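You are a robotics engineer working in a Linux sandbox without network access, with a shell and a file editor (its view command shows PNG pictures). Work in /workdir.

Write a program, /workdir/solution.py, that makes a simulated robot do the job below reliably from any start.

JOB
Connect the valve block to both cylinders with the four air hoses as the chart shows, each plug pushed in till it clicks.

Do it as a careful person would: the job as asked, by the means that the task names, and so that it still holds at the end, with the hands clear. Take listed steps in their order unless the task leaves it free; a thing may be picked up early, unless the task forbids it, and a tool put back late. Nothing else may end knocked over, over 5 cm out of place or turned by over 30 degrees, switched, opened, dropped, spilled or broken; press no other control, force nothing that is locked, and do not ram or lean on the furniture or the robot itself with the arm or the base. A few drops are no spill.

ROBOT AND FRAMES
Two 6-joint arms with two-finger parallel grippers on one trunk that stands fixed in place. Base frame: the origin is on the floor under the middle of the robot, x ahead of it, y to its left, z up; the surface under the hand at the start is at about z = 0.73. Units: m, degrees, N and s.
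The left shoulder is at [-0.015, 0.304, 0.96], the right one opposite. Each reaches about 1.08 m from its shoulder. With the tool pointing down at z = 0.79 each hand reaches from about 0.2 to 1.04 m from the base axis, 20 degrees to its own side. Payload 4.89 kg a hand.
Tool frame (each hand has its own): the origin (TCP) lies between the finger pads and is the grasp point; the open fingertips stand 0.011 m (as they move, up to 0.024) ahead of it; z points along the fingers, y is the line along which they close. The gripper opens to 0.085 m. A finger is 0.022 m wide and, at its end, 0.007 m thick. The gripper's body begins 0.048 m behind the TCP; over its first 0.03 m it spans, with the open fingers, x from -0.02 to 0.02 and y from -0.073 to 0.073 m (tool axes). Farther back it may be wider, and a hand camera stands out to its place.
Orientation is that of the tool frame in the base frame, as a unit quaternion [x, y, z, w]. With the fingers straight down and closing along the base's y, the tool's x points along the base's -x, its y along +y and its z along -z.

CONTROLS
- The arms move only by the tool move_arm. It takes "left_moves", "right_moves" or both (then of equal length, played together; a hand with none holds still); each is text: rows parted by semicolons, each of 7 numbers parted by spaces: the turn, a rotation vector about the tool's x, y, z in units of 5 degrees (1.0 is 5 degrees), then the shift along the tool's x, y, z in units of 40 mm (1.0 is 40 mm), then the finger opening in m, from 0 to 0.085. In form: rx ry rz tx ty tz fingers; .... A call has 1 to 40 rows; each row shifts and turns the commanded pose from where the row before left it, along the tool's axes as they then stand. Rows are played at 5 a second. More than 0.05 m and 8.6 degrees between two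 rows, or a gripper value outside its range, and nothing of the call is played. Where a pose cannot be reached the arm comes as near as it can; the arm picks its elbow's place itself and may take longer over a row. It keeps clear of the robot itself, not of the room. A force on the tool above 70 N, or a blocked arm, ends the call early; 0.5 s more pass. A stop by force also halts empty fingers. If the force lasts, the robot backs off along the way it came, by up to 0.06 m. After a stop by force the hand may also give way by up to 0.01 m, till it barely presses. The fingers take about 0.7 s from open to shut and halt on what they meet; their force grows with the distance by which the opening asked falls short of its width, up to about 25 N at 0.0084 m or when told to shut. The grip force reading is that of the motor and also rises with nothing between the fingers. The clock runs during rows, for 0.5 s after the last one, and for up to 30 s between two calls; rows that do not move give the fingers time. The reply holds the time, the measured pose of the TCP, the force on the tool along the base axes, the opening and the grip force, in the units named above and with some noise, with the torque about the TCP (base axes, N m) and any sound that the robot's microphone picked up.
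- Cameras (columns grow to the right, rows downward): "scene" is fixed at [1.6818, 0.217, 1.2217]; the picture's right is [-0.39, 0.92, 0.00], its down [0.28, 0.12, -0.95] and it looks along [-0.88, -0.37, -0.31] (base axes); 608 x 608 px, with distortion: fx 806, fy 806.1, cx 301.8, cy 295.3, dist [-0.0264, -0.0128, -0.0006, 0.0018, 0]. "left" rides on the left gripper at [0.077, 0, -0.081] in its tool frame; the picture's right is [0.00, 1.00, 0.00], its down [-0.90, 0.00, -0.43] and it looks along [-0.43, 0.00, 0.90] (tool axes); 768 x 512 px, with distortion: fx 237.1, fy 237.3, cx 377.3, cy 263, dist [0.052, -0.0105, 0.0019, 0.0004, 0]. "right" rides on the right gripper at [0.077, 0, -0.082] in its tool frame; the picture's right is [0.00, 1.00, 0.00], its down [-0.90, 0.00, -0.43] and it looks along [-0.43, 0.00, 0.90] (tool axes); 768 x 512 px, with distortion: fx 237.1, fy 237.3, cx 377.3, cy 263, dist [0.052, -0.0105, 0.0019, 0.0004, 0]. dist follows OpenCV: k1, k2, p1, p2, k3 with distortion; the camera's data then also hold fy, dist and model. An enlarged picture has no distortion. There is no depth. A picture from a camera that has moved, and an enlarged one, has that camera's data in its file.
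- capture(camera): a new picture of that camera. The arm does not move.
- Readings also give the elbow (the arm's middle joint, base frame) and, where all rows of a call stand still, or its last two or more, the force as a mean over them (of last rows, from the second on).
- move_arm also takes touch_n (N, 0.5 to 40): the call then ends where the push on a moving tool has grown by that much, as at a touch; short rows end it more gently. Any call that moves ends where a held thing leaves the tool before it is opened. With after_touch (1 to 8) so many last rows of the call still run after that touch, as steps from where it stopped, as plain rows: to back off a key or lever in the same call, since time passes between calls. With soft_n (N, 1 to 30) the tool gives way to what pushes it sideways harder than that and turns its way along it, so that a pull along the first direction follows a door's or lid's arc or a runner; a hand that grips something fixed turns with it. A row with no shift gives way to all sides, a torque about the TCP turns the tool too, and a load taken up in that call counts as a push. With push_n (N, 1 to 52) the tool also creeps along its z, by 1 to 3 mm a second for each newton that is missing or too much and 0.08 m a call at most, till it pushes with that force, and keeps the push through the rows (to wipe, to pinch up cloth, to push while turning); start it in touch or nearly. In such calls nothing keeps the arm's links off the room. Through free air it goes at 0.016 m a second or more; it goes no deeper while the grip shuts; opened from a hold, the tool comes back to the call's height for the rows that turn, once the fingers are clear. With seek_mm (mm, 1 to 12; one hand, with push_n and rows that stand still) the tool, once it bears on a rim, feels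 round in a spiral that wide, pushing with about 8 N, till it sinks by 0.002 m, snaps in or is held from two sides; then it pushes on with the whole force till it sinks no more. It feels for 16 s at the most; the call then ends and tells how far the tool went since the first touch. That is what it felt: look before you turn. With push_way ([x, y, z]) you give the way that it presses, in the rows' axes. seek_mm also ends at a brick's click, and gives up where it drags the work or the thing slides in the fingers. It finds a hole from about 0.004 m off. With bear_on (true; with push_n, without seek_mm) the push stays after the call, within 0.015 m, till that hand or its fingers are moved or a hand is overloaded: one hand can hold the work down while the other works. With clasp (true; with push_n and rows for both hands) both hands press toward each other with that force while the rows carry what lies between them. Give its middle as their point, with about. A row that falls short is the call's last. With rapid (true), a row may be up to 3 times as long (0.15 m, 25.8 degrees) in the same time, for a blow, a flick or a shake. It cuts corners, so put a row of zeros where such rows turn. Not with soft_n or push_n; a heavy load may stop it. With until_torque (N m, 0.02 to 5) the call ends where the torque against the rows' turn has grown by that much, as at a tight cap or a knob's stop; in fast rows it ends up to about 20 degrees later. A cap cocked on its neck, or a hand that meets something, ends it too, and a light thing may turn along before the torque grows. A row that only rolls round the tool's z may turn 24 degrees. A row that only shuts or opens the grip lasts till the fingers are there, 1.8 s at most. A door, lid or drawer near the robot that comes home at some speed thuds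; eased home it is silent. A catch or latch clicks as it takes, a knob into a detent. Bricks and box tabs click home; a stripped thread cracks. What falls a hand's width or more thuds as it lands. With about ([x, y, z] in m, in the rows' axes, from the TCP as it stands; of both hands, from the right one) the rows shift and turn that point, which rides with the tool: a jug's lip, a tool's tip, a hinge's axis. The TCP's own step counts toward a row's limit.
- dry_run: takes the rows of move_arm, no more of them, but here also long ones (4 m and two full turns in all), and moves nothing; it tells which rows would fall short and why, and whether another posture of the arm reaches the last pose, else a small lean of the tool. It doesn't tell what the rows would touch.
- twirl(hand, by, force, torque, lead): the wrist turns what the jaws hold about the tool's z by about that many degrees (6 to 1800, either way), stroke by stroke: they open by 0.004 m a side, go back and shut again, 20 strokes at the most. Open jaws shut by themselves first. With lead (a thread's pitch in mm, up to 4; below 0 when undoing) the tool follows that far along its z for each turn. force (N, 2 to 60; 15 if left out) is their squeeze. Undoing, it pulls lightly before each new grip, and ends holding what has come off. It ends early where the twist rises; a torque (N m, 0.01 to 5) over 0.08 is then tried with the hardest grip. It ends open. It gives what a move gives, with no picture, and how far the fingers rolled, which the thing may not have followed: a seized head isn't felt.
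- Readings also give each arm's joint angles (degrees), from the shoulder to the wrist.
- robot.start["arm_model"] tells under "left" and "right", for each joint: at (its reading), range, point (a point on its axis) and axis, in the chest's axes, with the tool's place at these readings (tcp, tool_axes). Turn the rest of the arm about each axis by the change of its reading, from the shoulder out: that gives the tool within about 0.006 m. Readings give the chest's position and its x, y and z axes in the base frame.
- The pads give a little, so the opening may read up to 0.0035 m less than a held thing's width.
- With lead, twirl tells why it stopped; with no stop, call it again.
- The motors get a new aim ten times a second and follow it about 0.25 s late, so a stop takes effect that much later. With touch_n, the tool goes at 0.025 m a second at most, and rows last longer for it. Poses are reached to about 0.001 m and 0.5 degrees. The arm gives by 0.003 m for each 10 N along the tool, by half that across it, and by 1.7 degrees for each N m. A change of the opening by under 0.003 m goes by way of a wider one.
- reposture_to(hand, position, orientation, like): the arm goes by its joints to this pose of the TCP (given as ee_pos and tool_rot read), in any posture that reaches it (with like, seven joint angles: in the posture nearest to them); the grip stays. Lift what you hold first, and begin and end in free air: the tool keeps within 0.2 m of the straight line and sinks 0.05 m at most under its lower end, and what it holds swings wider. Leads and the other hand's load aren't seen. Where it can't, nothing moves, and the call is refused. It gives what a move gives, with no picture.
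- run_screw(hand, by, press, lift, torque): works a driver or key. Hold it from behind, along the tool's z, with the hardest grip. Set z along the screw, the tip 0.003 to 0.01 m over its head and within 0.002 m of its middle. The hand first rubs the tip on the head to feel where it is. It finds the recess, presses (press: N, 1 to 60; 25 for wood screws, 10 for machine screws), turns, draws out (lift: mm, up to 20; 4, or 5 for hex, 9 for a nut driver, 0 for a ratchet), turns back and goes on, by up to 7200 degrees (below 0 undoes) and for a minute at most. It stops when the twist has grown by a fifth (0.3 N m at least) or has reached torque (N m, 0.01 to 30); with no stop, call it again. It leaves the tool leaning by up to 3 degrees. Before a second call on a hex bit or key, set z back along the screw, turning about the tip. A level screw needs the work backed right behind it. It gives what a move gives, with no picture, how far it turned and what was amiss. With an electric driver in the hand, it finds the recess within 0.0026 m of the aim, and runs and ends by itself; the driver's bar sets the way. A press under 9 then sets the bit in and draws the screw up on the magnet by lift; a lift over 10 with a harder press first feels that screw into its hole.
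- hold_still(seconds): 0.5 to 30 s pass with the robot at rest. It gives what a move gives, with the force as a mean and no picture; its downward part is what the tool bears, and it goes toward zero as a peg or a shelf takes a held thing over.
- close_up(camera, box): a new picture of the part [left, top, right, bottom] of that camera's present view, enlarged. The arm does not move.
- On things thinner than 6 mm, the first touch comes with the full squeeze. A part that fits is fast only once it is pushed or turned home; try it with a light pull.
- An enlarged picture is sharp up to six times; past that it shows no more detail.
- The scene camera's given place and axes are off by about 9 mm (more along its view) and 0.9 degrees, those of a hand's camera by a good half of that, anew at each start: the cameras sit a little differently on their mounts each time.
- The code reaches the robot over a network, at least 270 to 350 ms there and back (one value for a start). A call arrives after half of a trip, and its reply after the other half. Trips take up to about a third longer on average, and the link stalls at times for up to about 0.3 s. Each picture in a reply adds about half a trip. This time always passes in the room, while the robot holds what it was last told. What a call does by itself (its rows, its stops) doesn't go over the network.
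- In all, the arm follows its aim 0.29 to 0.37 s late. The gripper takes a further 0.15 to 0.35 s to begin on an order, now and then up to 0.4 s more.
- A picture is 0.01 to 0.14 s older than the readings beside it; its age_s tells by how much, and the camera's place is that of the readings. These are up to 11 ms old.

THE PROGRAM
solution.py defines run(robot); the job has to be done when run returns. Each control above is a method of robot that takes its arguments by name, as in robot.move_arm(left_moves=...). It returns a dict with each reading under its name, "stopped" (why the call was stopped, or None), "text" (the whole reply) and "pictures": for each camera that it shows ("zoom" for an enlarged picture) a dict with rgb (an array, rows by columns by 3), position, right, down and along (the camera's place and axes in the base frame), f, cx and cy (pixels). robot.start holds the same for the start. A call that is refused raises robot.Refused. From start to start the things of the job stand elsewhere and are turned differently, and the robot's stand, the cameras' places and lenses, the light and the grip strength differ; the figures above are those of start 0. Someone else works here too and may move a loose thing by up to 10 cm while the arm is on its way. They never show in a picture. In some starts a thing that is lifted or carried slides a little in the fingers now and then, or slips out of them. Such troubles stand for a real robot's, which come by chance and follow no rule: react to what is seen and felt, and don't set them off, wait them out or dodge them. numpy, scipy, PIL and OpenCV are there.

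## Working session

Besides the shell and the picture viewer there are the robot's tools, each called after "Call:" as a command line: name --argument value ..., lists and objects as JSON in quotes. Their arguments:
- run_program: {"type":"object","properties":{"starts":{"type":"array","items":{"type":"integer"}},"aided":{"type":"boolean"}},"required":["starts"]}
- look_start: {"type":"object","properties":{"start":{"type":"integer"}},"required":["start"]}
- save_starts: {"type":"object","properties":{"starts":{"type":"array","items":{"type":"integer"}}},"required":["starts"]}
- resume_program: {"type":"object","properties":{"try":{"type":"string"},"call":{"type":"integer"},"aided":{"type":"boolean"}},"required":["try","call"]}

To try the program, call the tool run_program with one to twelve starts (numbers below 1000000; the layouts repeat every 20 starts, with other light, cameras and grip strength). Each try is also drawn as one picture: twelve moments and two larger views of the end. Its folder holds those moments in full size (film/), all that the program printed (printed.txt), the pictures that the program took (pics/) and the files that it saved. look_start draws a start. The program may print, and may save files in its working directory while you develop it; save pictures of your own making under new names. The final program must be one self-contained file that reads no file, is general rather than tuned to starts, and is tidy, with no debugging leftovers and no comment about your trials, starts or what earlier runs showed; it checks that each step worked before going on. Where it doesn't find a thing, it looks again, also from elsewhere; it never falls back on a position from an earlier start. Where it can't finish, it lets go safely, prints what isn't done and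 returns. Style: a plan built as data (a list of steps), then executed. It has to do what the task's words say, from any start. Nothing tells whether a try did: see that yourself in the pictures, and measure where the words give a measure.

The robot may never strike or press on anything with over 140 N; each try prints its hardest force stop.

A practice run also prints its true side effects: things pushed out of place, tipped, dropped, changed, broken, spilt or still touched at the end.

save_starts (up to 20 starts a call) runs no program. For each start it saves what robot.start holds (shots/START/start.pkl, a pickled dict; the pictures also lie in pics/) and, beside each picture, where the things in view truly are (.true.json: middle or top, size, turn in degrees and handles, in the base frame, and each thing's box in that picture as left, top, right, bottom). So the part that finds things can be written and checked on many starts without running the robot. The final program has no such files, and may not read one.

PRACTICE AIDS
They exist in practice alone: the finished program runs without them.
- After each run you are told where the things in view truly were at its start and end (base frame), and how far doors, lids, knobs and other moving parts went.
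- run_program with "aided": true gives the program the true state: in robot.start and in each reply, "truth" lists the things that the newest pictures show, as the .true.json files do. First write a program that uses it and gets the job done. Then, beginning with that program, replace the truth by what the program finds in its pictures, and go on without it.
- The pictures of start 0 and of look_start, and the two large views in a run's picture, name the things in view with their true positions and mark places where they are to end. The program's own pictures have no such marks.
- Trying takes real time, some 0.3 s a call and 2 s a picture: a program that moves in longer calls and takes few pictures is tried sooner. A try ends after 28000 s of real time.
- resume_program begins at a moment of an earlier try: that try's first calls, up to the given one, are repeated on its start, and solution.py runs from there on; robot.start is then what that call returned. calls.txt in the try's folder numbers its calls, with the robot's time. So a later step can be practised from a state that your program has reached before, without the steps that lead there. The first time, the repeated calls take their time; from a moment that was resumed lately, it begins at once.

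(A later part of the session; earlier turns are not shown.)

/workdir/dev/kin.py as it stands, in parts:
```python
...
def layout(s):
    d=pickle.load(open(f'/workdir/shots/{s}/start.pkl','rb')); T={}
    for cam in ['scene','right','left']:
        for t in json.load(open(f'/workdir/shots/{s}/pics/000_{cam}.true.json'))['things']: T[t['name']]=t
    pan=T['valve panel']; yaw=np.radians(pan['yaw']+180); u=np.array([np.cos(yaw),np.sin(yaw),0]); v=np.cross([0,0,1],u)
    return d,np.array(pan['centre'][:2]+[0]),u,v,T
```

View /workdir/dev/o.png

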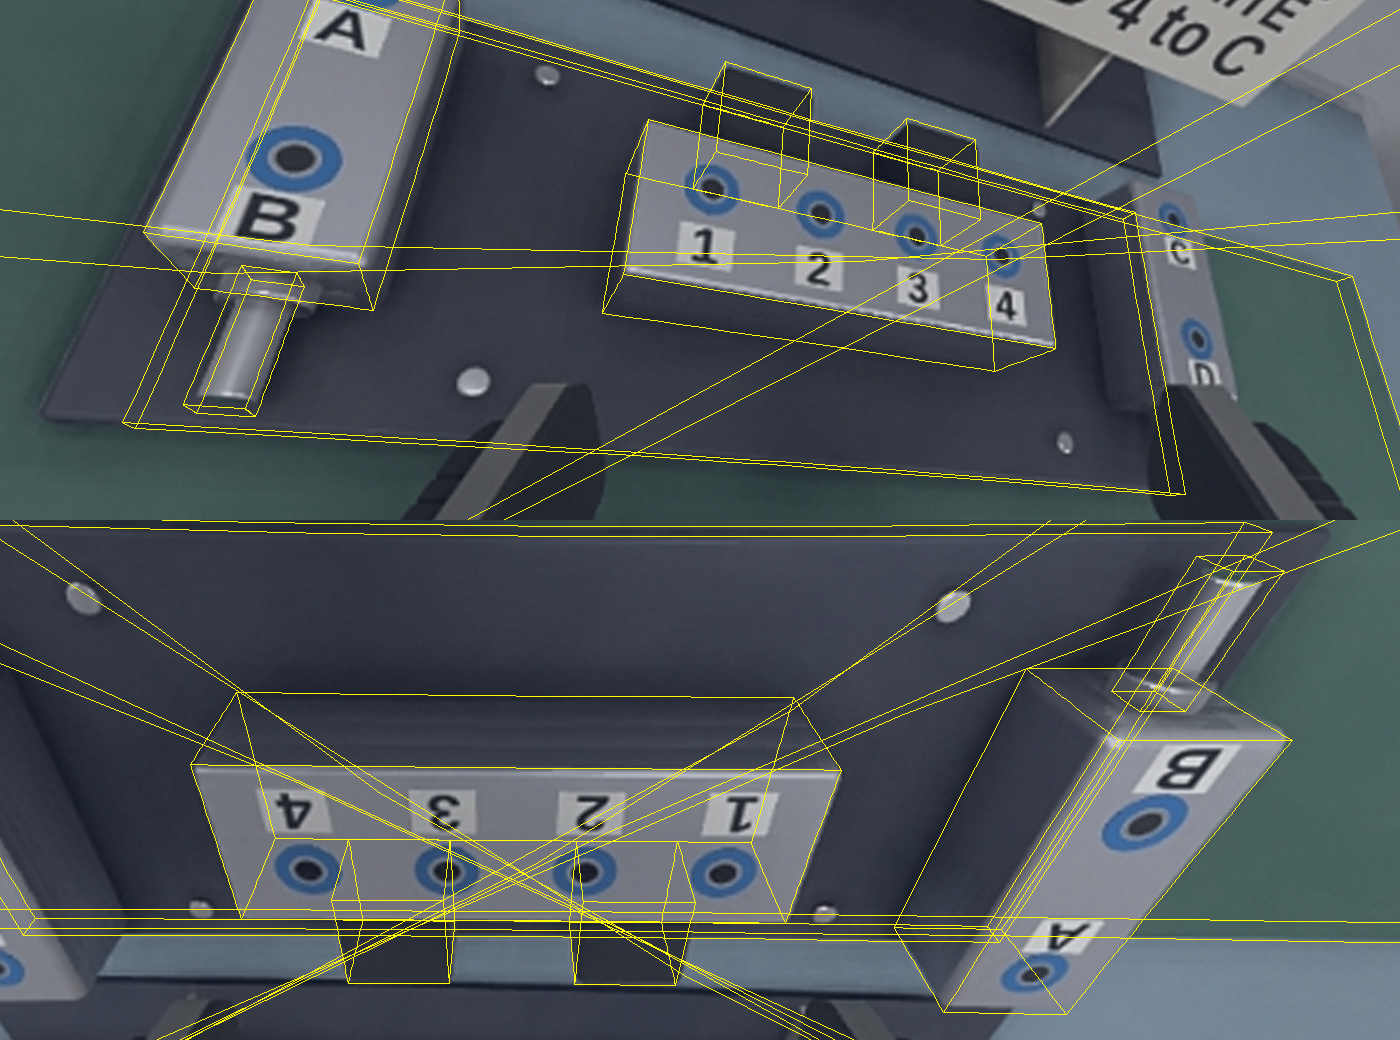

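```bash
cd /workdir
cat > dev/main.py <<'E'
"""Connects a valve block to two cylinders with four air hoses.

One hand does the work. It takes a plug with the tool leaning 45 degrees to the plug's axis, so that
a quarter turn stands the plug upright, feels it into its port, pushes till it clicks and tries it
with a light pull. Lengths are in metres. The panel frame has its origin in the middle of the panel
at the height of the ports: u runs along the panel towards cylinder A/B, v to the front, z up.
"""
import itertools
from collections import namedtuple

import cv2
import numpy as np
from scipy.optimize import least_squares
from scipy.spatial.transform import Rotation

# The hose chart, rear hoses first, so that no finished hose stands in the way of the next.
CHART = (("red", "A", "1"), ("white", "C", "4"), ("blue", "B", "2"), ("yellow", "D", "3"))

# The parts, in the panel frame.
PORTS = {"A": (0.150, -0.0425), "B": (0.150, 0.0115), "C": (-0.150, -0.0425), "D": (-0.150, 0.0115),
         "1": (0.054, -0.0055), "2": (0.018, -0.0055), "3": (-0.018, -0.0055), "4": (-0.054, -0.0055)}
RING_DIAMETER = 0.0168
LABEL_OFFSET = 0.018
BOARD_TOP = -0.044
SOLIDS = ((-1.0, 1.0, -0.3, 0.3, -0.2, -0.054),             # bench
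          (-0.36, 0.36, -0.072, 0.188, -0.2, BOARD_TOP),    # board
          (-0.185, 0.185, -0.0675, 0.0675, -0.2, -0.037),   # base plate
          (-0.075, 0.075, -0.0235, 0.0265, -0.2, 0.0),      # valve block
          (-0.052, 0.052, -0.06, -0.02, -0.2, -0.008),      # solenoids
          (0.132, 0.168, -0.0605, 0.0345, -0.2, 0.0),       # cylinders
          (-0.168, -0.132, -0.0605, 0.0345, -0.2, 0.0),
          (0.141, 0.159, 0.03, 0.041, -0.2, -0.009),        # rod collars
          (-0.159, -0.141, 0.03, 0.041, -0.2, -0.009),
          (0.145, 0.155, 0.03, 0.066, -0.2, -0.013),        # rods
          (-0.155, -0.145, 0.03, 0.066, -0.2, -0.013))
BODY_RADIUS = 0.0073    # the plug's coloured body
BODY_HALF = 0.0135
STEM = 0.013
TIP = BODY_HALF + STEM  # from the body's middle
BENCH_HEIGHT = 0.73     # a first guess; the survey measures the panel's height

UP = np.array([0.0, 0.0, 1.0])
CAMERA_IN_TOOL = np.array([0.077, 0.0, -0.081])
FINGER_AHEAD = 0.023    # fingertips ahead of the TCP at small openings
OPEN_TO_TAKE = 0.030
OPEN_TO_LEAVE = 0.023

Pose = namedtuple("Pose", "p R")
Plug = namedtuple("Plug", "middle axis")    # the body's middle, and the direction of its stem
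Outline = namedtuple("Outline", "eye basis distance support mask noise")


class Trouble(Exception):
    """A step did not work out."""


# ---------------------------------------------------------------- geometry

def unit(vector):
    return np.asarray(vector, float) / np.linalg.norm(vector)


def turned(axis, degrees):
    return Rotation.from_rotvec(unit(axis) * np.radians(degrees)).as_matrix()


def angle_between(a, b):
    return np.degrees(np.arccos(np.clip(unit(a) @ unit(b), -1.0, 1.0)))


def turn_size(a, b):
    return np.degrees(np.arccos(np.clip((np.trace(a.T @ b) - 1) / 2, -1.0, 1.0)))


def frame(z, x):
    z = unit(z)
    x = unit(x - z * (x @ z))
    return np.column_stack([x, np.cross(z, x), z])


def leaning(ahead, above, degrees):
    """The tool points against `above`, leaning towards `ahead`, with its camera on that side."""
    a = np.radians(degrees)
    return frame(ahead * np.sin(a) - above * np.cos(a), ahead * np.cos(a) + above * np.sin(a))


def box_surface(x, y, z, step):
    axes = [np.linspace(lo, hi, max(2, int(np.ceil(abs(hi - lo) / step)) + 1)) for lo, hi in (x, y, z)]
    points = np.array(list(itertools.product(*axes)))
    return points[np.isclose(points[:, :, None], np.array([x, y, z])).any((1, 2))]


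def gripper_points(opening):
    """Points on the outside of the gripper and its camera, in the tool frame."""
    h = opening / 2
    finger = np.vstack([box_surface((-0.011, 0.011), (h, h + 0.007), (-0.016, FINGER_AHEAD - 0.002), 0.005),
                        box_surface((-0.009, 0.009), (h, h + 0.007), (FINGER_AHEAD - 0.001, FINGER_AHEAD), 0.005),
                        box_surface((-0.008, 0.008), (h + 0.007, h + 0.0135), (-0.016, 0.017), 0.006),
                        box_surface((-0.014, 0.014), (h - 0.002, h + 0.027), (-0.04, -0.018), 0.01)])
    return np.vstack([finger, finger * [1, -1, 1],
                      box_surface((-0.02, 0.02), (-0.055, 0.055), (-0.055, -0.04), 0.012),
                      box_surface((-0.02, 0.02), (-0.07, 0.07), (-0.09, -0.055), 0.014),
                      box_surface((-0.055, -0.03), (-0.02, 0.02), (-0.125, -0.085), 0.014),
                      box_surface((-0.036, 0.036), (-0.036, 0.036), (-0.19, -0.1), 0.025),
                      box_surface((0.066, 0.096), (-0.013, 0.013), (-0.118, -0.086), 0.012)])


class Panel:
    """Where the valve panel stands, and what must not be hit around it."""

    def __init__(self, origin, yaw):
        self.origin, self.yaw = np.array(origin, float), yaw
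        self.axes = Rotation.from_rotvec(UP * yaw).as_matrix().T
        self.u, self.v = self.axes[:2]

    def at(self, u, v, z=0.0):
        return self.origin + np.array([u, v, z]) @ self.axes

    def local(self, points):
        return (points - self.origin) @ self.axes.T

    def port(self, name, z=0.0):
        return self.at(*PORTS[name], z)

    def to_boxes(self, points, boxes):
        """The least signed distance from the points to the boxes."""
        boxes = np.asarray(boxes)
        local = self.local(points)[:, None, :]
        beyond = np.maximum(boxes[:, 0::2] - local, local - boxes[:, 1::2])
        return (np.linalg.norm(np.maximum(beyond, 0), axis=2) + np.minimum(beyond.max(2), 0)).min()

    def to_chart(self, points):
        """Distances to the leaning chart, taken as near as it can stand and as long as the bench."""
        local = self.local(points)
        return 0.94 * (local[:, 1] + 0.08 + 0.36 * np.clip(local[:, 2], 0.0, 0.3))


# ---------------------------------------------------------------- the arms

class Linkage:
    """The arm's geometry in its elbow-up posture."""

    ROLL_LIMIT = 171.0

    def __init__(self, start, hand):
        model = start["arm_model"][hand]
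        chest = np.array(start["chest position"])
        point, axis = np.array(model["point"]) + chest, np.array(model["axis"])
        side = unit(axis[1])
        self.base = point[0]
        self.upper = np.linalg.norm(np.cross(point[3] - point[1], side))
        self.fore = np.linalg.norm(np.cross(point[4] - point[3], side))
        self.offset = (point[5] - self.base) @ side
        self.wrist = (point[6] - point[5]) @ unit(axis[5])
        self.tool = np.linalg.norm(np.array(model["tcp"]) + chest - point[5] - self.wrist * unit(axis[5]))

    def wrist_axes(self, p, z):
        """The wrist's point, the normal of the arm's plane and the axis of the last joint but one."""
        wrist = p - self.tool * z
        x, y = (wrist - self.base)[:2]
        heading = np.arctan2(y, x) - np.arcsin(np.clip(self.offset / np.hypot(x, y), -1.0, 1.0))
        side = np.array([-np.sin(heading), np.cos(heading), 0.0])
        return wrist, side, unit(np.cross(z, side))

    def roll(self, pose):
        _, _, across = self.wrist_axes(pose.p, pose.R[:, 2])
        return np.degrees(np.arctan2(across @ pose.R[:, 1], -across @ pose.R[:, 0]))

    def with_roll(self, p, z, roll):
        return turned(z, roll) @ frame(z, -self.wrist_axes(p, z)[2])

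    def spheres(self, pose):
        """Spheres (x, y, z, radius) that cover the wrist and forearm, or None if out of reach."""
        wrist, side, across = self.wrist_axes(pose.p, pose.R[:, 2])
        second = wrist - self.wrist * across
        first = second - self.offset * side
        span = np.linalg.norm(first - self.base)
        if (not 0.2 < span < self.upper + self.fore - 0.008 or abs(pose.R[:, 2] @ side) > 0.92
                or abs(self.roll(pose)) > self.ROLL_LIMIT):
            return None
        line = (first - self.base) / span
        along = (self.upper ** 2 - self.fore ** 2 + span ** 2) / (2 * span)
        elbow = self.base + along * line + np.sqrt(self.upper ** 2 - along ** 2) * np.cross(line, side)
        return np.array([[*wrist, 0.065], [*second, 0.065], [*first, 0.065],
                         [*(first + elbow) / 2, 0.05], [*elbow, 0.075]])

    def turning(self, start, goal):
        """The orientation as a function of progress from 0 to 1, turning the way the wrist can."""
        swing = Rotation.align_vectors(goal.R[:, 2], start.R[:, 2])[0].as_rotvec()
        rolls = self.roll(start), self.roll(goal)

        def orientation(s):
            z = Rotation.from_rotvec(swing * s).apply(start.R[:, 2])
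            return self.with_roll(start.p + s * (goal.p - start.p), z, rolls[0] + s * (rolls[1] - rolls[0]))
        return orientation


class Arm:
    """Plays poses as rows and keeps track of the commanded pose."""

    def __init__(self, robot, hand):
        self.robot, self.hand = robot, hand
        self.linkage = Linkage(robot.start, hand)
        self.read(robot.start)
        self.aim = self.pose
        self.opening = 0.0 if self.reply[hand + "_finger_force"] > 5 else min(self.width, 0.085)

    def read(self, reply):
        self.reply = reply
        self.pose = Pose(np.array(reply[self.hand + "_ee_pos"]),
                         Rotation.from_quat(reply[self.hand + "_tool_rot"]).as_matrix())
        self.width = reply[self.hand + "_grip_width"]
        self.force = np.array(reply.get(self.hand + "_mean force", reply[self.hand + "_contact_force"]))

    def play(self, rows, **options):
        text = "; ".join(" ".join(f"{x:.5f}" for x in (*row, self.opening)) for row in rows)
        self.read(self.robot.move_arm(**{self.hand + "_moves": text}, **options))
        if self.reply["stopped"] or "push_n" in options:
            self.aim = self.pose
        return self.reply

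    def follow(self, poses, step=0.04, rest=0, **options):
        """Goes through the poses; returns why it stopped, or None."""
        rows, aims, last = [], [], self.aim
        for pose in poses:
            turn = Rotation.from_matrix(last.R.T @ pose.R).as_rotvec()
            shift = pose.p - last.p
            count = max(1, int(np.ceil(max(np.linalg.norm(shift) / step, np.degrees(np.linalg.norm(turn)) / 8.3))))
            for _ in range(count):
                rows.append([*np.degrees(turn / count) / 5, *(last.R.T @ shift) / count / 0.04])
                last = Pose(last.p + shift / count, last.R @ Rotation.from_rotvec(turn / count).as_matrix())
                aims.append(last)
        rows += [[0] * 6] * rest
        aims += [last] * rest
        for i in range(0, len(rows), 40):
            self.aim = aims[i:i + 40][-1]
            if self.play(rows[i:i + 40], **options)["stopped"]:
                return self.reply["stopped"]
        miss = self.pose.p - self.aim.p
        if np.linalg.norm(miss) > 0.008 or turn_size(self.pose.R, self.aim.R) > 3:
            self.aim = self.pose
            return "the arm fell short"
        if np.linalg.norm(self.force) < 2.5:
            # Each pose is reached with a little scatter, so one reading corrects the aim only in part.
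            slip = Rotation.from_matrix(self.aim.R.T @ self.pose.R).as_rotvec()
            self.aim = Pose(self.aim.p + 0.3 * miss, self.aim.R @ Rotation.from_rotvec(0.3 * slip).as_matrix())
        return None

    def shift(self, by, **options):
        return self.follow([Pose(self.aim.p + by, self.aim.R)], **options)

    def grip(self, opening):
        self.opening = opening
        self.play([[0] * 6])


# ---------------------------------------------------------------- pictures

def project(picture, points):
    """Pixels of base-frame points; points out of the lens's field go far outside the picture."""
    rays = (np.atleast_2d(points) - picture["position"]) @ camera_axes(picture)
    depth = np.maximum(rays[..., 2], 1e-6)
    x, y = rays[..., 0] / depth, rays[..., 1] / depth
    r2 = np.minimum(x * x + y * y, 5.0)
    k1, k2, p1, p2, k3 = picture.get("dist", np.zeros(5))
    gain = 1 + r2 * (k1 + r2 * (k2 + r2 * k3))
    pixels = np.stack([picture["f"] * (x * gain + 2 * p1 * x * y + p2 * (r2 + 2 * x * x)) + picture["cx"],
                       picture.get("fy", picture["f"]) * (y * gain + 2 * p2 * x * y + p1 * (r2 + 2 * y * y))
                       + picture["cy"]], -1)
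    pixels[r2 >= 5.0] = -1e4
    return pixels


def camera_axes(picture):
    return np.column_stack([picture["right"], picture["down"], picture["along"]])


def remounted(picture, error):
    """The picture with its camera turned by error[:3] and shifted by error[3:], in its own axes."""
    axes = camera_axes(picture)
    right, down, along = (axes @ Rotation.from_rotvec(error[:3]).as_matrix()).T
    return dict(picture, position=picture["position"] + axes @ error[3:], right=right, down=down, along=along)


class Sheet:
    """A grid on a plane in the room, onto which pictures are redrawn."""

    def __init__(self, middle, across, down, half_size, cell):
        self.middle, self.across, self.down, self.cell = middle, across, down, cell
        self.centre = np.round(np.broadcast_to(half_size, 2) / cell).astype(int)

    def point(self, cells):
        offset = (np.asarray(cells, float) - self.centre) * self.cell
        return self.middle + offset[..., :1] * self.across + offset[..., 1:] * self.down

    def draw(self, picture):
        cells = np.stack(np.meshgrid(*(np.arange(2 * n + 1) for n in self.centre)), -1)
        pixels = project(picture, self.point(cells)).astype(np.float32)
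        return cv2.remap(picture["rgb"].astype(np.float32), pixels, None, cv2.INTER_LINEAR)

    def disc(self, diameter):
        size = int(round(diameter / self.cell)) | 1
        return cv2.getStructuringElement(cv2.MORPH_ELLIPSE, (size, size))


def colour_mask(image, white, colour):
    r, g, b = np.moveaxis(cv2.GaussianBlur(image, (0, 0), 1.0) / white + 0.01, -1, 0)
    mask = {"red": lambda: (r > 1.45 * g) & (r > 1.35 * b) & (r > 0.15),
            "yellow": lambda: (b < 0.68 * g) & (r > 0.92 * g) & (r < 1.55 * g) & (g > 0.2),
            "blue": lambda: (b > 1.9 * r) & (b > 1.3 * g) & (b > 0.25),
            "white": lambda: (b < 1.035 * g) & (b > 0.85 * g) & (r > 0.92 * g) & (r < 1.12 * g) & (g > 0.5),
            "green": lambda: (g > 1.14 * r) & (g > 1.02 * b) & (g > 0.1)}[colour]()
    return mask.astype(np.uint8)


def find_board(pictures):
    """A rough panel pose from the green board's shape, and the share of the board that is seen."""
    sheet = Sheet(np.array([0.6, 0.0, BENCH_HEIGHT + 0.01]), np.eye(3)[0], np.eye(3)[1], (1.0, 1.3), 0.008)
    green = np.mean([colour_mask(sheet.draw(p), np.median(p["rgb"].reshape(-1, 3), 0) + 1.0, "green")
                     for p in pictures], 0).astype(np.float32)
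    reach = 56
    offsets = np.stack(np.meshgrid(*[np.arange(-reach, reach + 1) * sheet.cell] * 2, [0.0]), -1)[:, :, 0]
    best = (-np.inf, None)
    for yaw in np.radians(np.arange(0, 360, 2)):
        u, v = np.moveaxis(Panel(np.zeros(3), yaw).local(offsets), -1, 0)[:2]
        board = (abs(u) < 0.36) & (abs(v - 0.058) < 0.13) & ~((abs(u) < 0.185) & (v < 0.0675))
        around = (abs(u) < 0.39) & (abs(v - 0.058) < 0.16) & ~board
        shape = (board - 1.5 * around).astype(np.float32) / board.sum()
        _, score, _, corner = cv2.minMaxLoc(cv2.matchTemplate(green, shape, cv2.TM_CCORR))
        if score > best[0]:
            best = (score, Panel(sheet.point(np.add(corner, reach)) - BOARD_TOP * UP, yaw))
    return best[1], best[0]


def ring_centres(picture, sheet):
    """The middles of the ports' blue rings on a sheet that lies about in their plane."""
    image = cv2.GaussianBlur(sheet.draw(picture), (0, 0), 0.0003 / sheet.cell) + 1.0
    blueness = np.log(image[..., 2] / image[..., 0])
    centres = []
    for level in np.arange(0.3, 0.9, 0.1):
        contours, tree = cv2.findContours((blueness > level).astype(np.uint8), cv2.RETR_CCOMP, cv2.CHAIN_APPROX_NONE)
        for contour, links in zip(contours, tree[0] if contours else ()):
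            if links[2] < 0 or len(contour) < 40:
                continue
            centre, size, _ = cv2.fitEllipse(contour)
            misfit = abs(np.array(size) * sheet.cell / RING_DIAMETER - 1).max()
            if misfit < 0.15 and abs(cv2.contourArea(contour) / (np.pi / 4 * np.prod(size)) - 1) < 0.04:
                centres.append((misfit, sheet.point(centre)))
    chosen = []
    for _, centre in sorted(centres, key=lambda c: c[0]):
        if all(np.linalg.norm(centre - other) > 0.01 for other in chosen):
            chosen.append(centre)
    return chosen


def find_ports(picture, panel):
    """The pixels of the ports that match the panel's pattern near the expected pose, by name."""
    sheet = Sheet(panel.origin, panel.u, panel.v, (0.27, 0.16), 0.0004)
    rings = ring_centres(picture, sheet)
    seen = np.array([complex(*panel.local(ring)[:2]) for ring in rings])
    pattern = np.array([complex(*place) for place in PORTS.values()])
    best = {}
    for (a, b), (i, j) in itertools.product(itertools.combinations(pattern, 2),
                                            itertools.permutations(seen, 2)):
        scale = (i - j) / (a - b)
        if abs(abs(scale) - 1) < 0.12 and abs(np.angle(scale)) < 0.35:
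            gaps = abs(((pattern - a) * scale + i)[:, None] - seen)
            match = {name: gap.argmin() for name, gap in zip(PORTS, gaps) if gap.min() < 0.004}
            best = max(best, match, key=len)
    return {name: project(picture, rings[i])[0] for name, i in best.items()} if len(best) >= 5 else {}


def adjust(sightings, panel):
    """The camera's mounting error and the panel's pose that explain the ports seen in the pictures."""
    def residuals(x):
        trial = Panel(x[6:9], x[9])
        errors = [(project(remounted(picture, x[:6]), [trial.port(name) for name in ports])
                   - list(ports.values())).ravel() / 0.2 for picture, ports in sightings]
        return np.concatenate(errors + [x[:3] / 0.01, x[3:6] / 0.005])
    fit = least_squares(residuals, [0] * 6 + [*panel.origin, panel.yaw], x_scale=0.01, loss="soft_l1")
    return fit.x[:6], Panel(fit.x[6:9], fit.x[9]), 0.2 * np.sqrt(np.mean(fit.fun ** 2))


def label_white(picture, panel):
    """The colour of the white labels on the valve block."""
    patches = [Sheet(panel.port(name) + LABEL_OFFSET * panel.v, panel.u, panel.v, (0.006, 0.004), 0.0005)
               .draw(picture).reshape(-1, 3) for name in "1234"]
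    colours = np.vstack(patches)
    return colours[colours.sum(1) >= np.percentile(colours.sum(1), 70)].mean(0)


def colour_spots(picture, panel, white, colour):
    """Rays to the patches of a colour that are thick enough to be a plug's body."""
    sheet = Sheet(panel.at(0, 0.1, BOARD_TOP + 0.01), panel.u, panel.v, (0.52, 0.23), 0.001)
    mask = cv2.morphologyEx(colour_mask(sheet.draw(picture), white, colour), cv2.MORPH_OPEN, sheet.disc(0.009))
    _, _, stats, centres = cv2.connectedComponentsWithStats(mask)
    return [unit(sheet.point(centre) - picture["position"])
            for stat, centre in zip(stats[1:], centres[1:]) if 120 < stat[cv2.CC_STAT_AREA] < 2500]


def crossing(eye_a, ray_a, eye_b, ray_b):
    """The point where two rays pass each other, and how closely."""
    s, t = np.linalg.lstsq(np.column_stack([ray_a, -ray_b]), eye_b - eye_a, rcond=None)[0]
    a, b = eye_a + s * ray_a, eye_b + t * ray_b
    return (a + b) / 2, np.linalg.norm(a - b)


DIRECTIONS = np.array([[np.cos(a), np.sin(a)] for a in np.arange(32) * np.pi / 16])
OUTLINE_CELL, OUTLINE_HALF = 0.0002, 0.048


def body_outline(picture, white, colour, near):
    """The convex outline of the plug's body at that point, as its extent in each of DIRECTIONS."""
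    eye = picture["position"]
    basis = frame(near - eye, picture["right"])
    distance = np.linalg.norm(near - eye)
    sheet = Sheet(near, basis[:, 0], basis[:, 1], OUTLINE_HALF, OUTLINE_CELL)
    mask = colour_mask(sheet.draw(picture), white, colour)
    solid = cv2.morphologyEx(mask, cv2.MORPH_CLOSE, sheet.disc(0.001))
    count, labels, _, centres = cv2.connectedComponentsWithStats(
        cv2.morphologyEx(solid, cv2.MORPH_OPEN, sheet.disc(0.009)))
    gaps = np.linalg.norm(centres[1:] - sheet.centre, axis=1) * sheet.cell
    if count < 2 or gaps.min() > 0.02:
        return None
    core = (labels == gaps.argmin() + 1).astype(np.uint8)
    body = cv2.morphologyEx(solid, cv2.MORPH_OPEN, sheet.disc(0.002)) & cv2.dilate(core, sheet.disc(0.003))
    hull = (cv2.convexHull(cv2.findNonZero(body))[:, 0] - sheet.centre) * sheet.cell
    return Outline(eye, basis, distance, (hull @ DIRECTIONS.T).max(0), mask,
                   0.00015 + 0.3 * distance / picture["f"])


def on_outline(outline, points):
    rays = (points - outline.eye) @ outline.basis
    return rays[:, :2] / rays[:, 2:] * outline.distance


def outline_misfit(plug, outline):
    """By how much the plug's body would stand out beyond the outline, in each direction."""
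    basis = frame(plug.axis, outline.basis[:, 0] + 0.3 * outline.basis[:, 2])
    rim = BODY_RADIUS * DIRECTIONS @ basis[:, :2].T
    body = np.vstack([plug.middle + rim + end * plug.axis for end in (-BODY_HALF, BODY_HALF)])
    return (on_outline(outline, body) @ DIRECTIONS.T).max(0) - outline.support


def fit_body(outlines, guess):
    """The plug that best explains the outlines, and its misfit in units of their noise."""
    basis = frame(guess.axis, np.array([0.31, 0.53, 0.79]))

    def plug(x):
        return Plug(guess.middle + x[:3], unit(basis @ [x[3], x[4], 1.0]))

    def residuals(x):
        swell = x[5:]    # blur makes an outline a little wider or narrower all round
        return np.concatenate([(outline_misfit(plug(x), o) + s * o.noise) / o.noise
                               for o, s in zip(outlines, swell)] + [2 * swell])
    fit = least_squares(residuals, np.zeros(5 + len(outlines)), loss="soft_l1", max_nfev=40,
                        x_scale=[0.001] * 3 + [0.1] * 2 + [1.0] * len(outlines))
    return plug(fit.x), np.mean(abs(fit.fun))


def hose_seen(plug, outlines):
    """How much of the plug's colour lies behind it, where its hose should be."""
    amount = 0.0
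    for outline in outlines:
        ends = on_outline(outline, plug.middle - np.outer([0.028, 0.040], plug.axis)) + OUTLINE_HALF
        band = np.zeros_like(outline.mask)
        cv2.line(band, *map(tuple, np.round(ends / OUTLINE_CELL).astype(int).tolist()), 1, int(0.008 / OUTLINE_CELL))
        amount += (band & outline.mask).sum() / max(band.sum(), 1)
    return amount


def fit_plug(outlines, near):
    """A plug of unknown direction at that point, with its misfit."""
    starts = [Plug(near, unit([np.cos(a), np.sin(a), z])) for a, z in ((0, 0), (1.05, 0), (2.1, 0), (0, 3))]
    plug, misfit = min((fit_body(outlines, start) for start in starts), key=lambda fit: fit[1])
    return max(plug, Plug(plug.middle, -plug.axis), key=lambda p: hose_seen(p, outlines)), misfit


# ---------------------------------------------------------------- the job

Grasp = namedtuple("Grasp", "pose above")    # `above` is the direction from which the fingers come


class Job:
    TRIES = 6

    def __init__(self, robot):
        self.robot = robot
        self.arms = [Arm(robot, hand) for hand in ("left", "right")]
        self.arm = None             # the arm that works
        self.panel = None
        self.mount = np.zeros(6)    # its camera's mounting error
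        self.white = None
        self.seated = {}            # port: colour
        self.shapes = {}

    # ------------------------------------------------------------ keeping clear

    def obstacles(self, with_hoses):
        boxes = list(SOLIDS)
        for name in self.seated:
            u, v = PORTS[name]
            boxes.append((u - 0.0075, u + 0.0075, v - 0.0075, v + 0.0075, 0.0, 0.036))
        for _, *ends in CHART:
            if with_hoses and all(end in self.seated for end in ends):
                (u0, u1), (v0, v1) = np.sort([PORTS[end] for end in ends], 0).T
                boxes.append((u0, u1, v0, v1, 0.0, 0.125))
        return boxes

    def clearance(self, pose, opening, boxes, held=None, arm=None):
        """The least gap between the arm and the room; minus infinity if the pose is out of reach."""
        spheres = (arm or self.arm).linkage.spheres(pose)
        if spheres is None:
            return -np.inf
        if opening not in self.shapes:
            self.shapes[opening] = gripper_points(max(opening, 0.014))
        points = self.shapes[opening]
        if held:
            points = np.vstack([points, held.middle + TIP * held.axis])
        points = pose.p + points @ pose.R.T
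        return min(self.panel.to_boxes(points, boxes), self.panel.to_chart(points).min(),
                   (self.panel.to_chart(spheres[:, :3]) - spheres[:, 3]).min(),
                   (self.panel.local(spheres[:, :3])[:, 2] - BOARD_TOP - spheres[:, 3]).min())

    def route(self, start, goal, opening, held=None):
        """Poses along the lowest free way from start to goal, or None."""
        boxes = self.obstacles(with_hoses=held is None)
        about = held.middle if held else np.zeros(3)
        ends = [pose.p + pose.R @ about for pose in (start, goal)]
        margin = min(0.012, *(self.clearance(pose, opening, boxes, held) - 0.002 for pose in (start, goal)))
        orientation = self.arm.linkage.turning(start, goal)
        samples = [orientation(s) for s in np.linspace(0, 1, 9)]
        turn = 8 * max(turn_size(a, b) for a, b in zip(samples, samples[1:]))
        for rise, forward in sorted(itertools.product(np.arange(0, 0.25, 0.03), (0, 0.05, 0.1, -0.05)),
                                    key=lambda way: way[0] + 1.5 * abs(way[1])):
            level = min(end[2] for end in ends) + rise
            corners = [end + UP * max(level - end[2], 0) + forward * self.panel.v for end in ends]
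            knots = list(zip([ends[0], *corners, ends[1]], (0, 0, 1, 1)))
            poses = []
            for (a, s0), (b, s1) in zip(knots, knots[1:]):
                count = int(np.ceil(max(np.linalg.norm(b - a) / 0.03, (s1 - s0) * turn / 8) - 1e-6))
                for t in np.arange(1, count + 1) / max(count, 1):
                    R = orientation(s0 + t * (s1 - s0))
                    poses.append(Pose(a + t * (b - a) - R @ about, R))
            if all(self.clearance(pose, opening, boxes, held) > max(margin, -0.05) for pose in poses):
                return poses or [goal]
        return None

    def travel(self, goal, held=None):
        poses = self.route(self.arm.aim, goal, self.arm.opening, held)
        if poses is None:
            raise Trouble("no free way for the arm")
        stopped = self.arm.follow(poses)
        if stopped:
            raise Trouble(stopped)

    # ------------------------------------------------------------ looking

    def picture(self):
        return remounted(self.robot.capture(camera=self.arm.hand)["pictures"][self.arm.hand], self.mount)

    def close_up(self, point):
        """An enlarged picture of what surrounds that point."""
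        camera = self.robot.start["pictures"][self.arm.hand]
        origin = self.start_pose
        carry = self.arm.pose.R @ origin.R.T
        right, down, along = (carry @ camera_axes(camera)).T
        view = remounted(dict(camera, position=self.arm.pose.p + carry @ (camera["position"] - origin.p),
                              right=right, down=down, along=along), self.mount)
        pixel = project(view, point)[0]
        size = np.array(camera["rgb"].shape[1::-1])
        half = np.clip(0.042 * view["f"] / ((point - view["position"]) @ view["along"]), 43, 120) * np.array([1.5, 1])
        pixel = np.clip(pixel, half, size - half)
        box = [int(x) for x in (*(pixel - half), *(pixel + half))]
        return remounted(self.robot.close_up(camera=self.arm.hand, box=box)["pictures"]["zoom"], self.mount)

    def viewpoint(self, u, v, z, heading=0.0, lean=0.0):
        """The pose that puts the camera at that place, the fingers on the chart's side of it."""
        R = leaning(turned(UP, heading) @ self.panel.v, UP, lean)
        return Pose(self.panel.at(u, v, z) - R @ CAMERA_IN_TOOL, R)

    def loose_plugs(self, colour, first, second):
        """The plugs of that colour that two pictures show outside the ports, with their outlines."""
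        decoys = [self.panel.port(name, BODY_HALF) for name in self.seated]
        if colour in ("blue", "white"):
            offset = LABEL_OFFSET * self.panel.v * (colour == "white")
            decoys += [self.panel.port(name) + offset for name in PORTS]
        found = []
        for a, b in itertools.product(*(colour_spots(p, self.panel, self.white, colour) for p in (first, second))):
            point, gap = crossing(first["position"], a, second["position"], b)
            if (gap > 0.005 or not BOARD_TOP - 0.012 < self.panel.local(point)[2] < 0.1
                    or self.panel.to_chart(point[None])[0] < -0.03
                    or any(np.linalg.norm(point - decoy) < 0.007 for decoy in decoys)):
                continue
            outlines = [body_outline(p, self.white, colour, point) for p in (first, second)]
            if None not in outlines:
                plug, misfit = fit_plug(outlines, point)
                if misfit < 1.5:
                    found.append((plug, outlines))
        return found

    def search(self, colour, port):
        """Yields the loose plugs of that colour, looking from one place after another."""
        side = np.sign(PORTS[port][0])
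        places = [(side * 0.07, 0.19, 0.22, 0, -10), (side * 0.21, 0.12, 0.24, 0, 0),
                  (side * 0.02, 0.10, 0.27, 0, 0), (side * 0.26, 0.22, 0.22, 0, -10),
                  (side * 0.14, 0.04, 0.28, 0, 10), (-side * 0.12, 0.2, 0.26, 0, -5)]
        pictures = []
        for place in places:
            pose = self.viewpoint(*place)
            if self.clearance(pose, self.arm.opening, self.obstacles(with_hoses=True)) < 0:
                continue
            self.travel(pose)
            latest = self.picture()
            for earlier in pictures[::-1]:
                found = self.loose_plugs(colour, earlier, latest)
                yield from sorted(found, key=lambda f: -side * self.panel.local(f[0].middle)[0])
            pictures.append(latest)

    def look_again(self, colour, plug, outlines):
        """Adds a close look from where the hand is now; returns the plug and all its outlines."""
        outline = body_outline(self.close_up(plug.middle), self.white, colour, plug.middle)
        if outline is None:
            raise Trouble("the plug is no longer where it was")
        outlines = outlines + [outline]
        plug, misfit = fit_body(outlines, plug)
        if misfit > 1.5:
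            raise Trouble("the plug has moved")
        return max(plug, Plug(plug.middle, -plug.axis), key=lambda p: hose_seen(p, outlines)), outlines

    # ------------------------------------------------------------ handling a plug

    @staticmethod
    def in_hand(pose, plug):
        """The plug in the tool frame, once the pads have drawn it into their middle plane."""
        return Plug(pose.R.T @ (plug.middle - pose.p) * [1, 0, 1], unit(pose.R.T @ plug.axis * [1, 0, 1]))

    def over_port(self, port, held, heading, height):
        """The pose that holds the plug upright with its tip at that height over the port."""
        lean = angle_between(held.axis, UP) * np.sign(held.axis[0])
        R = leaning(turned(UP, heading) @ self.panel.v, UP, -lean)
        return Pose(self.panel.port(port, height) - R @ (held.middle + TIP * held.axis), R)

    def port_heading(self, port, held):
        """From which side the hand can push the plug home, in degrees from the front; or None."""
        boxes = self.obstacles(with_hoses=False)
        for heading in (0, 15, -15, 30, -30, 50, -50):
            if all(self.clearance(self.over_port(port, held, heading, height), OPEN_TO_LEAVE, boxes) > 0.002
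                   for height in (-STEM + 0.003, 0.025)):
                return heading
        return None

    def plan_grasp(self, plug, port):
        """The plainest grasp that is in reach, hits nothing and lets the plug go into the port."""
        boxes = self.obstacles(with_hoses=False)
        top = frame(plug.axis, UP + 0.05 * self.panel.v)[:, 0]
        level = np.hypot(*plug.axis[:2])
        choices = itertools.product((45, 52, 39, 60), range(-176, 180, 8), (0, 6, -6, 12, -12, 18, -18))
        for lean, roll, skew in sorted(choices, key=lambda c: abs(c[0] - 45) + (0.1 + level) * abs(c[1])
                                       + 0.6 * abs(c[2])):
            above = turned(plug.axis, roll) @ top
            if above[2] < -0.1:
                continue
            ahead = turned(above, skew) @ plug.axis
            R = leaning(ahead, above, lean)
            # The pads' front corners stay behind the body's face, the lower ones reach past its axis.
            front, lower = (R @ [x, 0, FINGER_AHEAD] for x in (0.011, -0.011))
            for depth in (0.0085, 0.0075, 0.0065, 0.0055, 0.0045):
                pose = Pose(plug.middle + ahead * (BODY_HALF - 0.0045 - front @ ahead)
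                            - above * (depth + lower @ above), R)
                gap = self.clearance(pose, OPEN_TO_TAKE, boxes)
                if gap > 0.0008 or gap < -0.004:
                    break
            if (gap > 0.0008 and all(self.clearance(Pose(pose.p + above * k, R), OPEN_TO_TAKE, boxes) > 0.002
                                     for k in (0.012, 0.024, 0.036))
                    and self.port_heading(port, self.in_hand(pose, plug)) is not None):
                return Grasp(pose, above)
        return None

    def take(self, colour, port):
        """Finds a loose plug of that colour and lifts it; returns it in the tool frame."""
        arm = self.arm
        arm.opening = OPEN_TO_TAKE
        for plug, outlines in self.search(colour, port):
            grasp = self.plan_grasp(plug, port)
            if grasp:
                break
        else:
            raise Trouble(f"no {colour} plug can be seen and reached")
        plug, outlines = self.look_again(colour, plug, outlines)
        for _ in range(2):
            grasp = self.plan_grasp(plug, port)
            if grasp is None:
                raise Trouble("the plug cannot be reached")
            ready = Pose(grasp.pose.p + 0.03 * grasp.above, grasp.pose.R)
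            if np.linalg.norm(ready.p - arm.aim.p) < 0.008 and turn_size(ready.R, arm.aim.R) < 10:
                break
            self.travel(ready)
            plug, outlines = self.look_again(colour, plug, outlines)
        grasp = self.plan_grasp(plug, port) or grasp
        arm.follow([Pose(grasp.pose.p + k * grasp.above, grasp.pose.R) for k in (0.018, 0.0)], step=0.006, touch_n=8)
        if np.linalg.norm(arm.pose.p - grasp.pose.p) > 0.003:
            raise Trouble("the fingers met something on their way to the plug")
        arm.grip(0.0)
        held = self.in_hand(arm.pose, plug)
        self.check_grip()
        arm.shift(0.035 * grasp.above, step=0.015)
        self.check_grip()
        return held

    def check_grip(self):
        if not 0.0115 < self.arm.width < 0.0175:
            raise Trouble("the fingers do not hold the plug")

    def measure_held(self, colour, held):
        self.close_up(self.arm.pose.p + self.arm.pose.R @ held.middle)
        return held

    def is_latched(self):
        """Tries the plug with a light pull."""
        self.arm.shift(0.0028 * UP, rest=3)
        return self.arm.force[2] < -3.5

    def push_in(self, colour, port, held):
        arm = self.arm
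        heading = self.port_heading(port, held)
        self.travel(self.over_port(port, held, heading, 0.025), held)
        self.check_grip()
        held = self.measure_held(colour, held)
        arm.follow([self.over_port(port, held, heading, 0.004)], step=0.01)
        reply = arm.play([[0] * 6] * 5, push_n=24, seek_mm=7, push_way=list(arm.pose.R.T @ -UP))
        clicked = "snap" in str(reply.get("heard"))
        self.check_grip()
        if not (self.is_latched() and clicked):
            raise Trouble("the plug did not click")

    def let_go(self):
        """Opens the fingers and draws them back."""
        arm = self.arm
        arm.grip(max(OPEN_TO_LEAVE, min(arm.width + 0.006, 0.085)))
        arm.shift(0.035 * unit(UP * 0.3 - arm.aim.R[:, 2]), step=0.015)

    # ------------------------------------------------------------ the steps of the plan

    def find_kit(self):
        self.panel, share = find_board(list(self.robot.start["pictures"].values()))
        if share < 0.2:
            raise Trouble("the hose kit is not in sight")

    def choose_arm(self):
        """The arm that reaches most ports works; the other one draws back out of its way."""
        held = Plug(np.array([0.0, 0.0, 0.02]), unit([1.0, 0.0, 1.0]))
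        self.arm, idle = sorted(self.arms, key=lambda arm: -sum(
            self.clearance(self.over_port(port, held, 0, 0.01), 0.0, SOLIDS, arm=arm) > 0 for port in PORTS))
        self.start_pose = self.arm.pose
        heading = np.clip(np.arctan(self.panel.u[1] / self.panel.u[0]), -0.9, 0.9)
        place = idle.linkage.base + [0.36 * np.cos(heading), 0.36 * np.sin(heading), 0.19]
        stopped = idle.follow([Pose(place, idle.aim.R)])
        if stopped:
            raise Trouble(stopped)

    def survey(self):
        """Measures the panel's pose and the camera's mounting from several sides."""
        self.arm.opening = 0.06
        places = [(0.0, 0.14, 0.26, 0, -5), (-0.07, 0.06, 0.19, 60, 10), (0.0, 0.17, 0.12, 0, -35),
                  (0.07, 0.06, 0.19, -60, 10), (0.0, 0.03, 0.19, 0, 20),
                  (0.06, 0.16, 0.2, -20, -15), (-0.06, 0.16, 0.2, 20, -15)]
        sightings = []
        for place in places:
            pose = self.viewpoint(*place)
            if self.clearance(pose, self.arm.opening, SOLIDS) < 0.02:
                continue
            self.travel(pose)
            picture = self.robot.capture(camera=self.arm.hand)["pictures"][self.arm.hand]
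            ports = find_ports(remounted(picture, self.mount), self.panel)
            if ports:
                sightings.append((picture, ports))
                self.mount, self.panel, misfit = adjust(sightings, self.panel)
                if len(sightings) >= 5 and misfit < 0.5:
                    self.white = np.median([label_white(remounted(p, self.mount), self.panel)
                                            for p, _ in sightings], 0)
                    return
        raise Trouble("the valve panel could not be measured")

    def connect(self, colour, port):
        for _ in range(self.TRIES):
            try:
                self.push_in(colour, port, self.take(colour, port))
                self.seated[port] = colour
                return
            except (Trouble, self.robot.Refused) as trouble:
                print(f"{colour} plug for port {port}: {trouble}")
            finally:
                if self.arm.opening == 0.0:
                    self.let_go()
        raise Trouble(f"the {colour} hose could not be plugged into port {port}")

    def withdraw(self):
        self.travel(self.viewpoint(0.0, 0.24, 0.26, 0, -15))


def make_plan():
    plan = [("find_kit",), ("choose_arm",), ("survey",)]
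    plan += [("connect", colour, port) for colour, *ports in CHART for port in ports]
    return plan + [("withdraw",)]


def run(robot):
    job = Job(robot)
    for name, *arguments in make_plan():
        try:
            getattr(job, name)(*arguments)
        except (Trouble, robot.Refused) as trouble:
            print(f"Not done: {trouble}")
            return
E
cat > dev/t_board.py <<'E'
import sys,time; sys.path.insert(0,'dev')
from main import *; from kin import layout
import pickle,glob
np.set_printoptions(precision=1,suppress=True)
for s in sorted(int(x.split('/')[1]) for x in glob.glob('shots/*')):
    d,c,u,v,T=layout(s); t=time.time()
    pics=[d[k] for k in ('scene','left','right')] if 'pictures' not in d else list(d['pictures'].values())
    P,sc=find_board(pics)
    print(s,'%.2f'%sc,(P.origin-c)[:2]*1000,'%.1f'%np.degrees(np.arctan2(P.u@v,P.u@u)),'%.1fs'%(time.time()-t),['%.2f'%find_board([p])[1] for p in pics])
E
python3 dev/t_board.py
```

```text
Traceback (most recent call last):
  File "/workdir/dev/t_board.py", line 8, in <module>
    P,sc=find_board(pics)
         ~~~~~~~~~~^^^^^^
  File "/workdir/dev/main.py", line 329, in find_board
    _, score, _, corner = cv2.minMaxLoc(cv2.matchTemplate(green, shape, cv2.TM_CCORR))
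                                        ~~~~~~~~~~~~~~~~~^^^^^^^^^^^^^^^^^^^^^^^^^^^^
cv2.error: OpenCV(4.12.0) /io/opencv/modules/imgproc/src/templmatch.cpp:1168: error: (-215:Assertion failed) (depth == CV_8U || depth == CV_32F) && type == _templ.type() && _img.dims() <= 2 in function 'matchTemplate'
```

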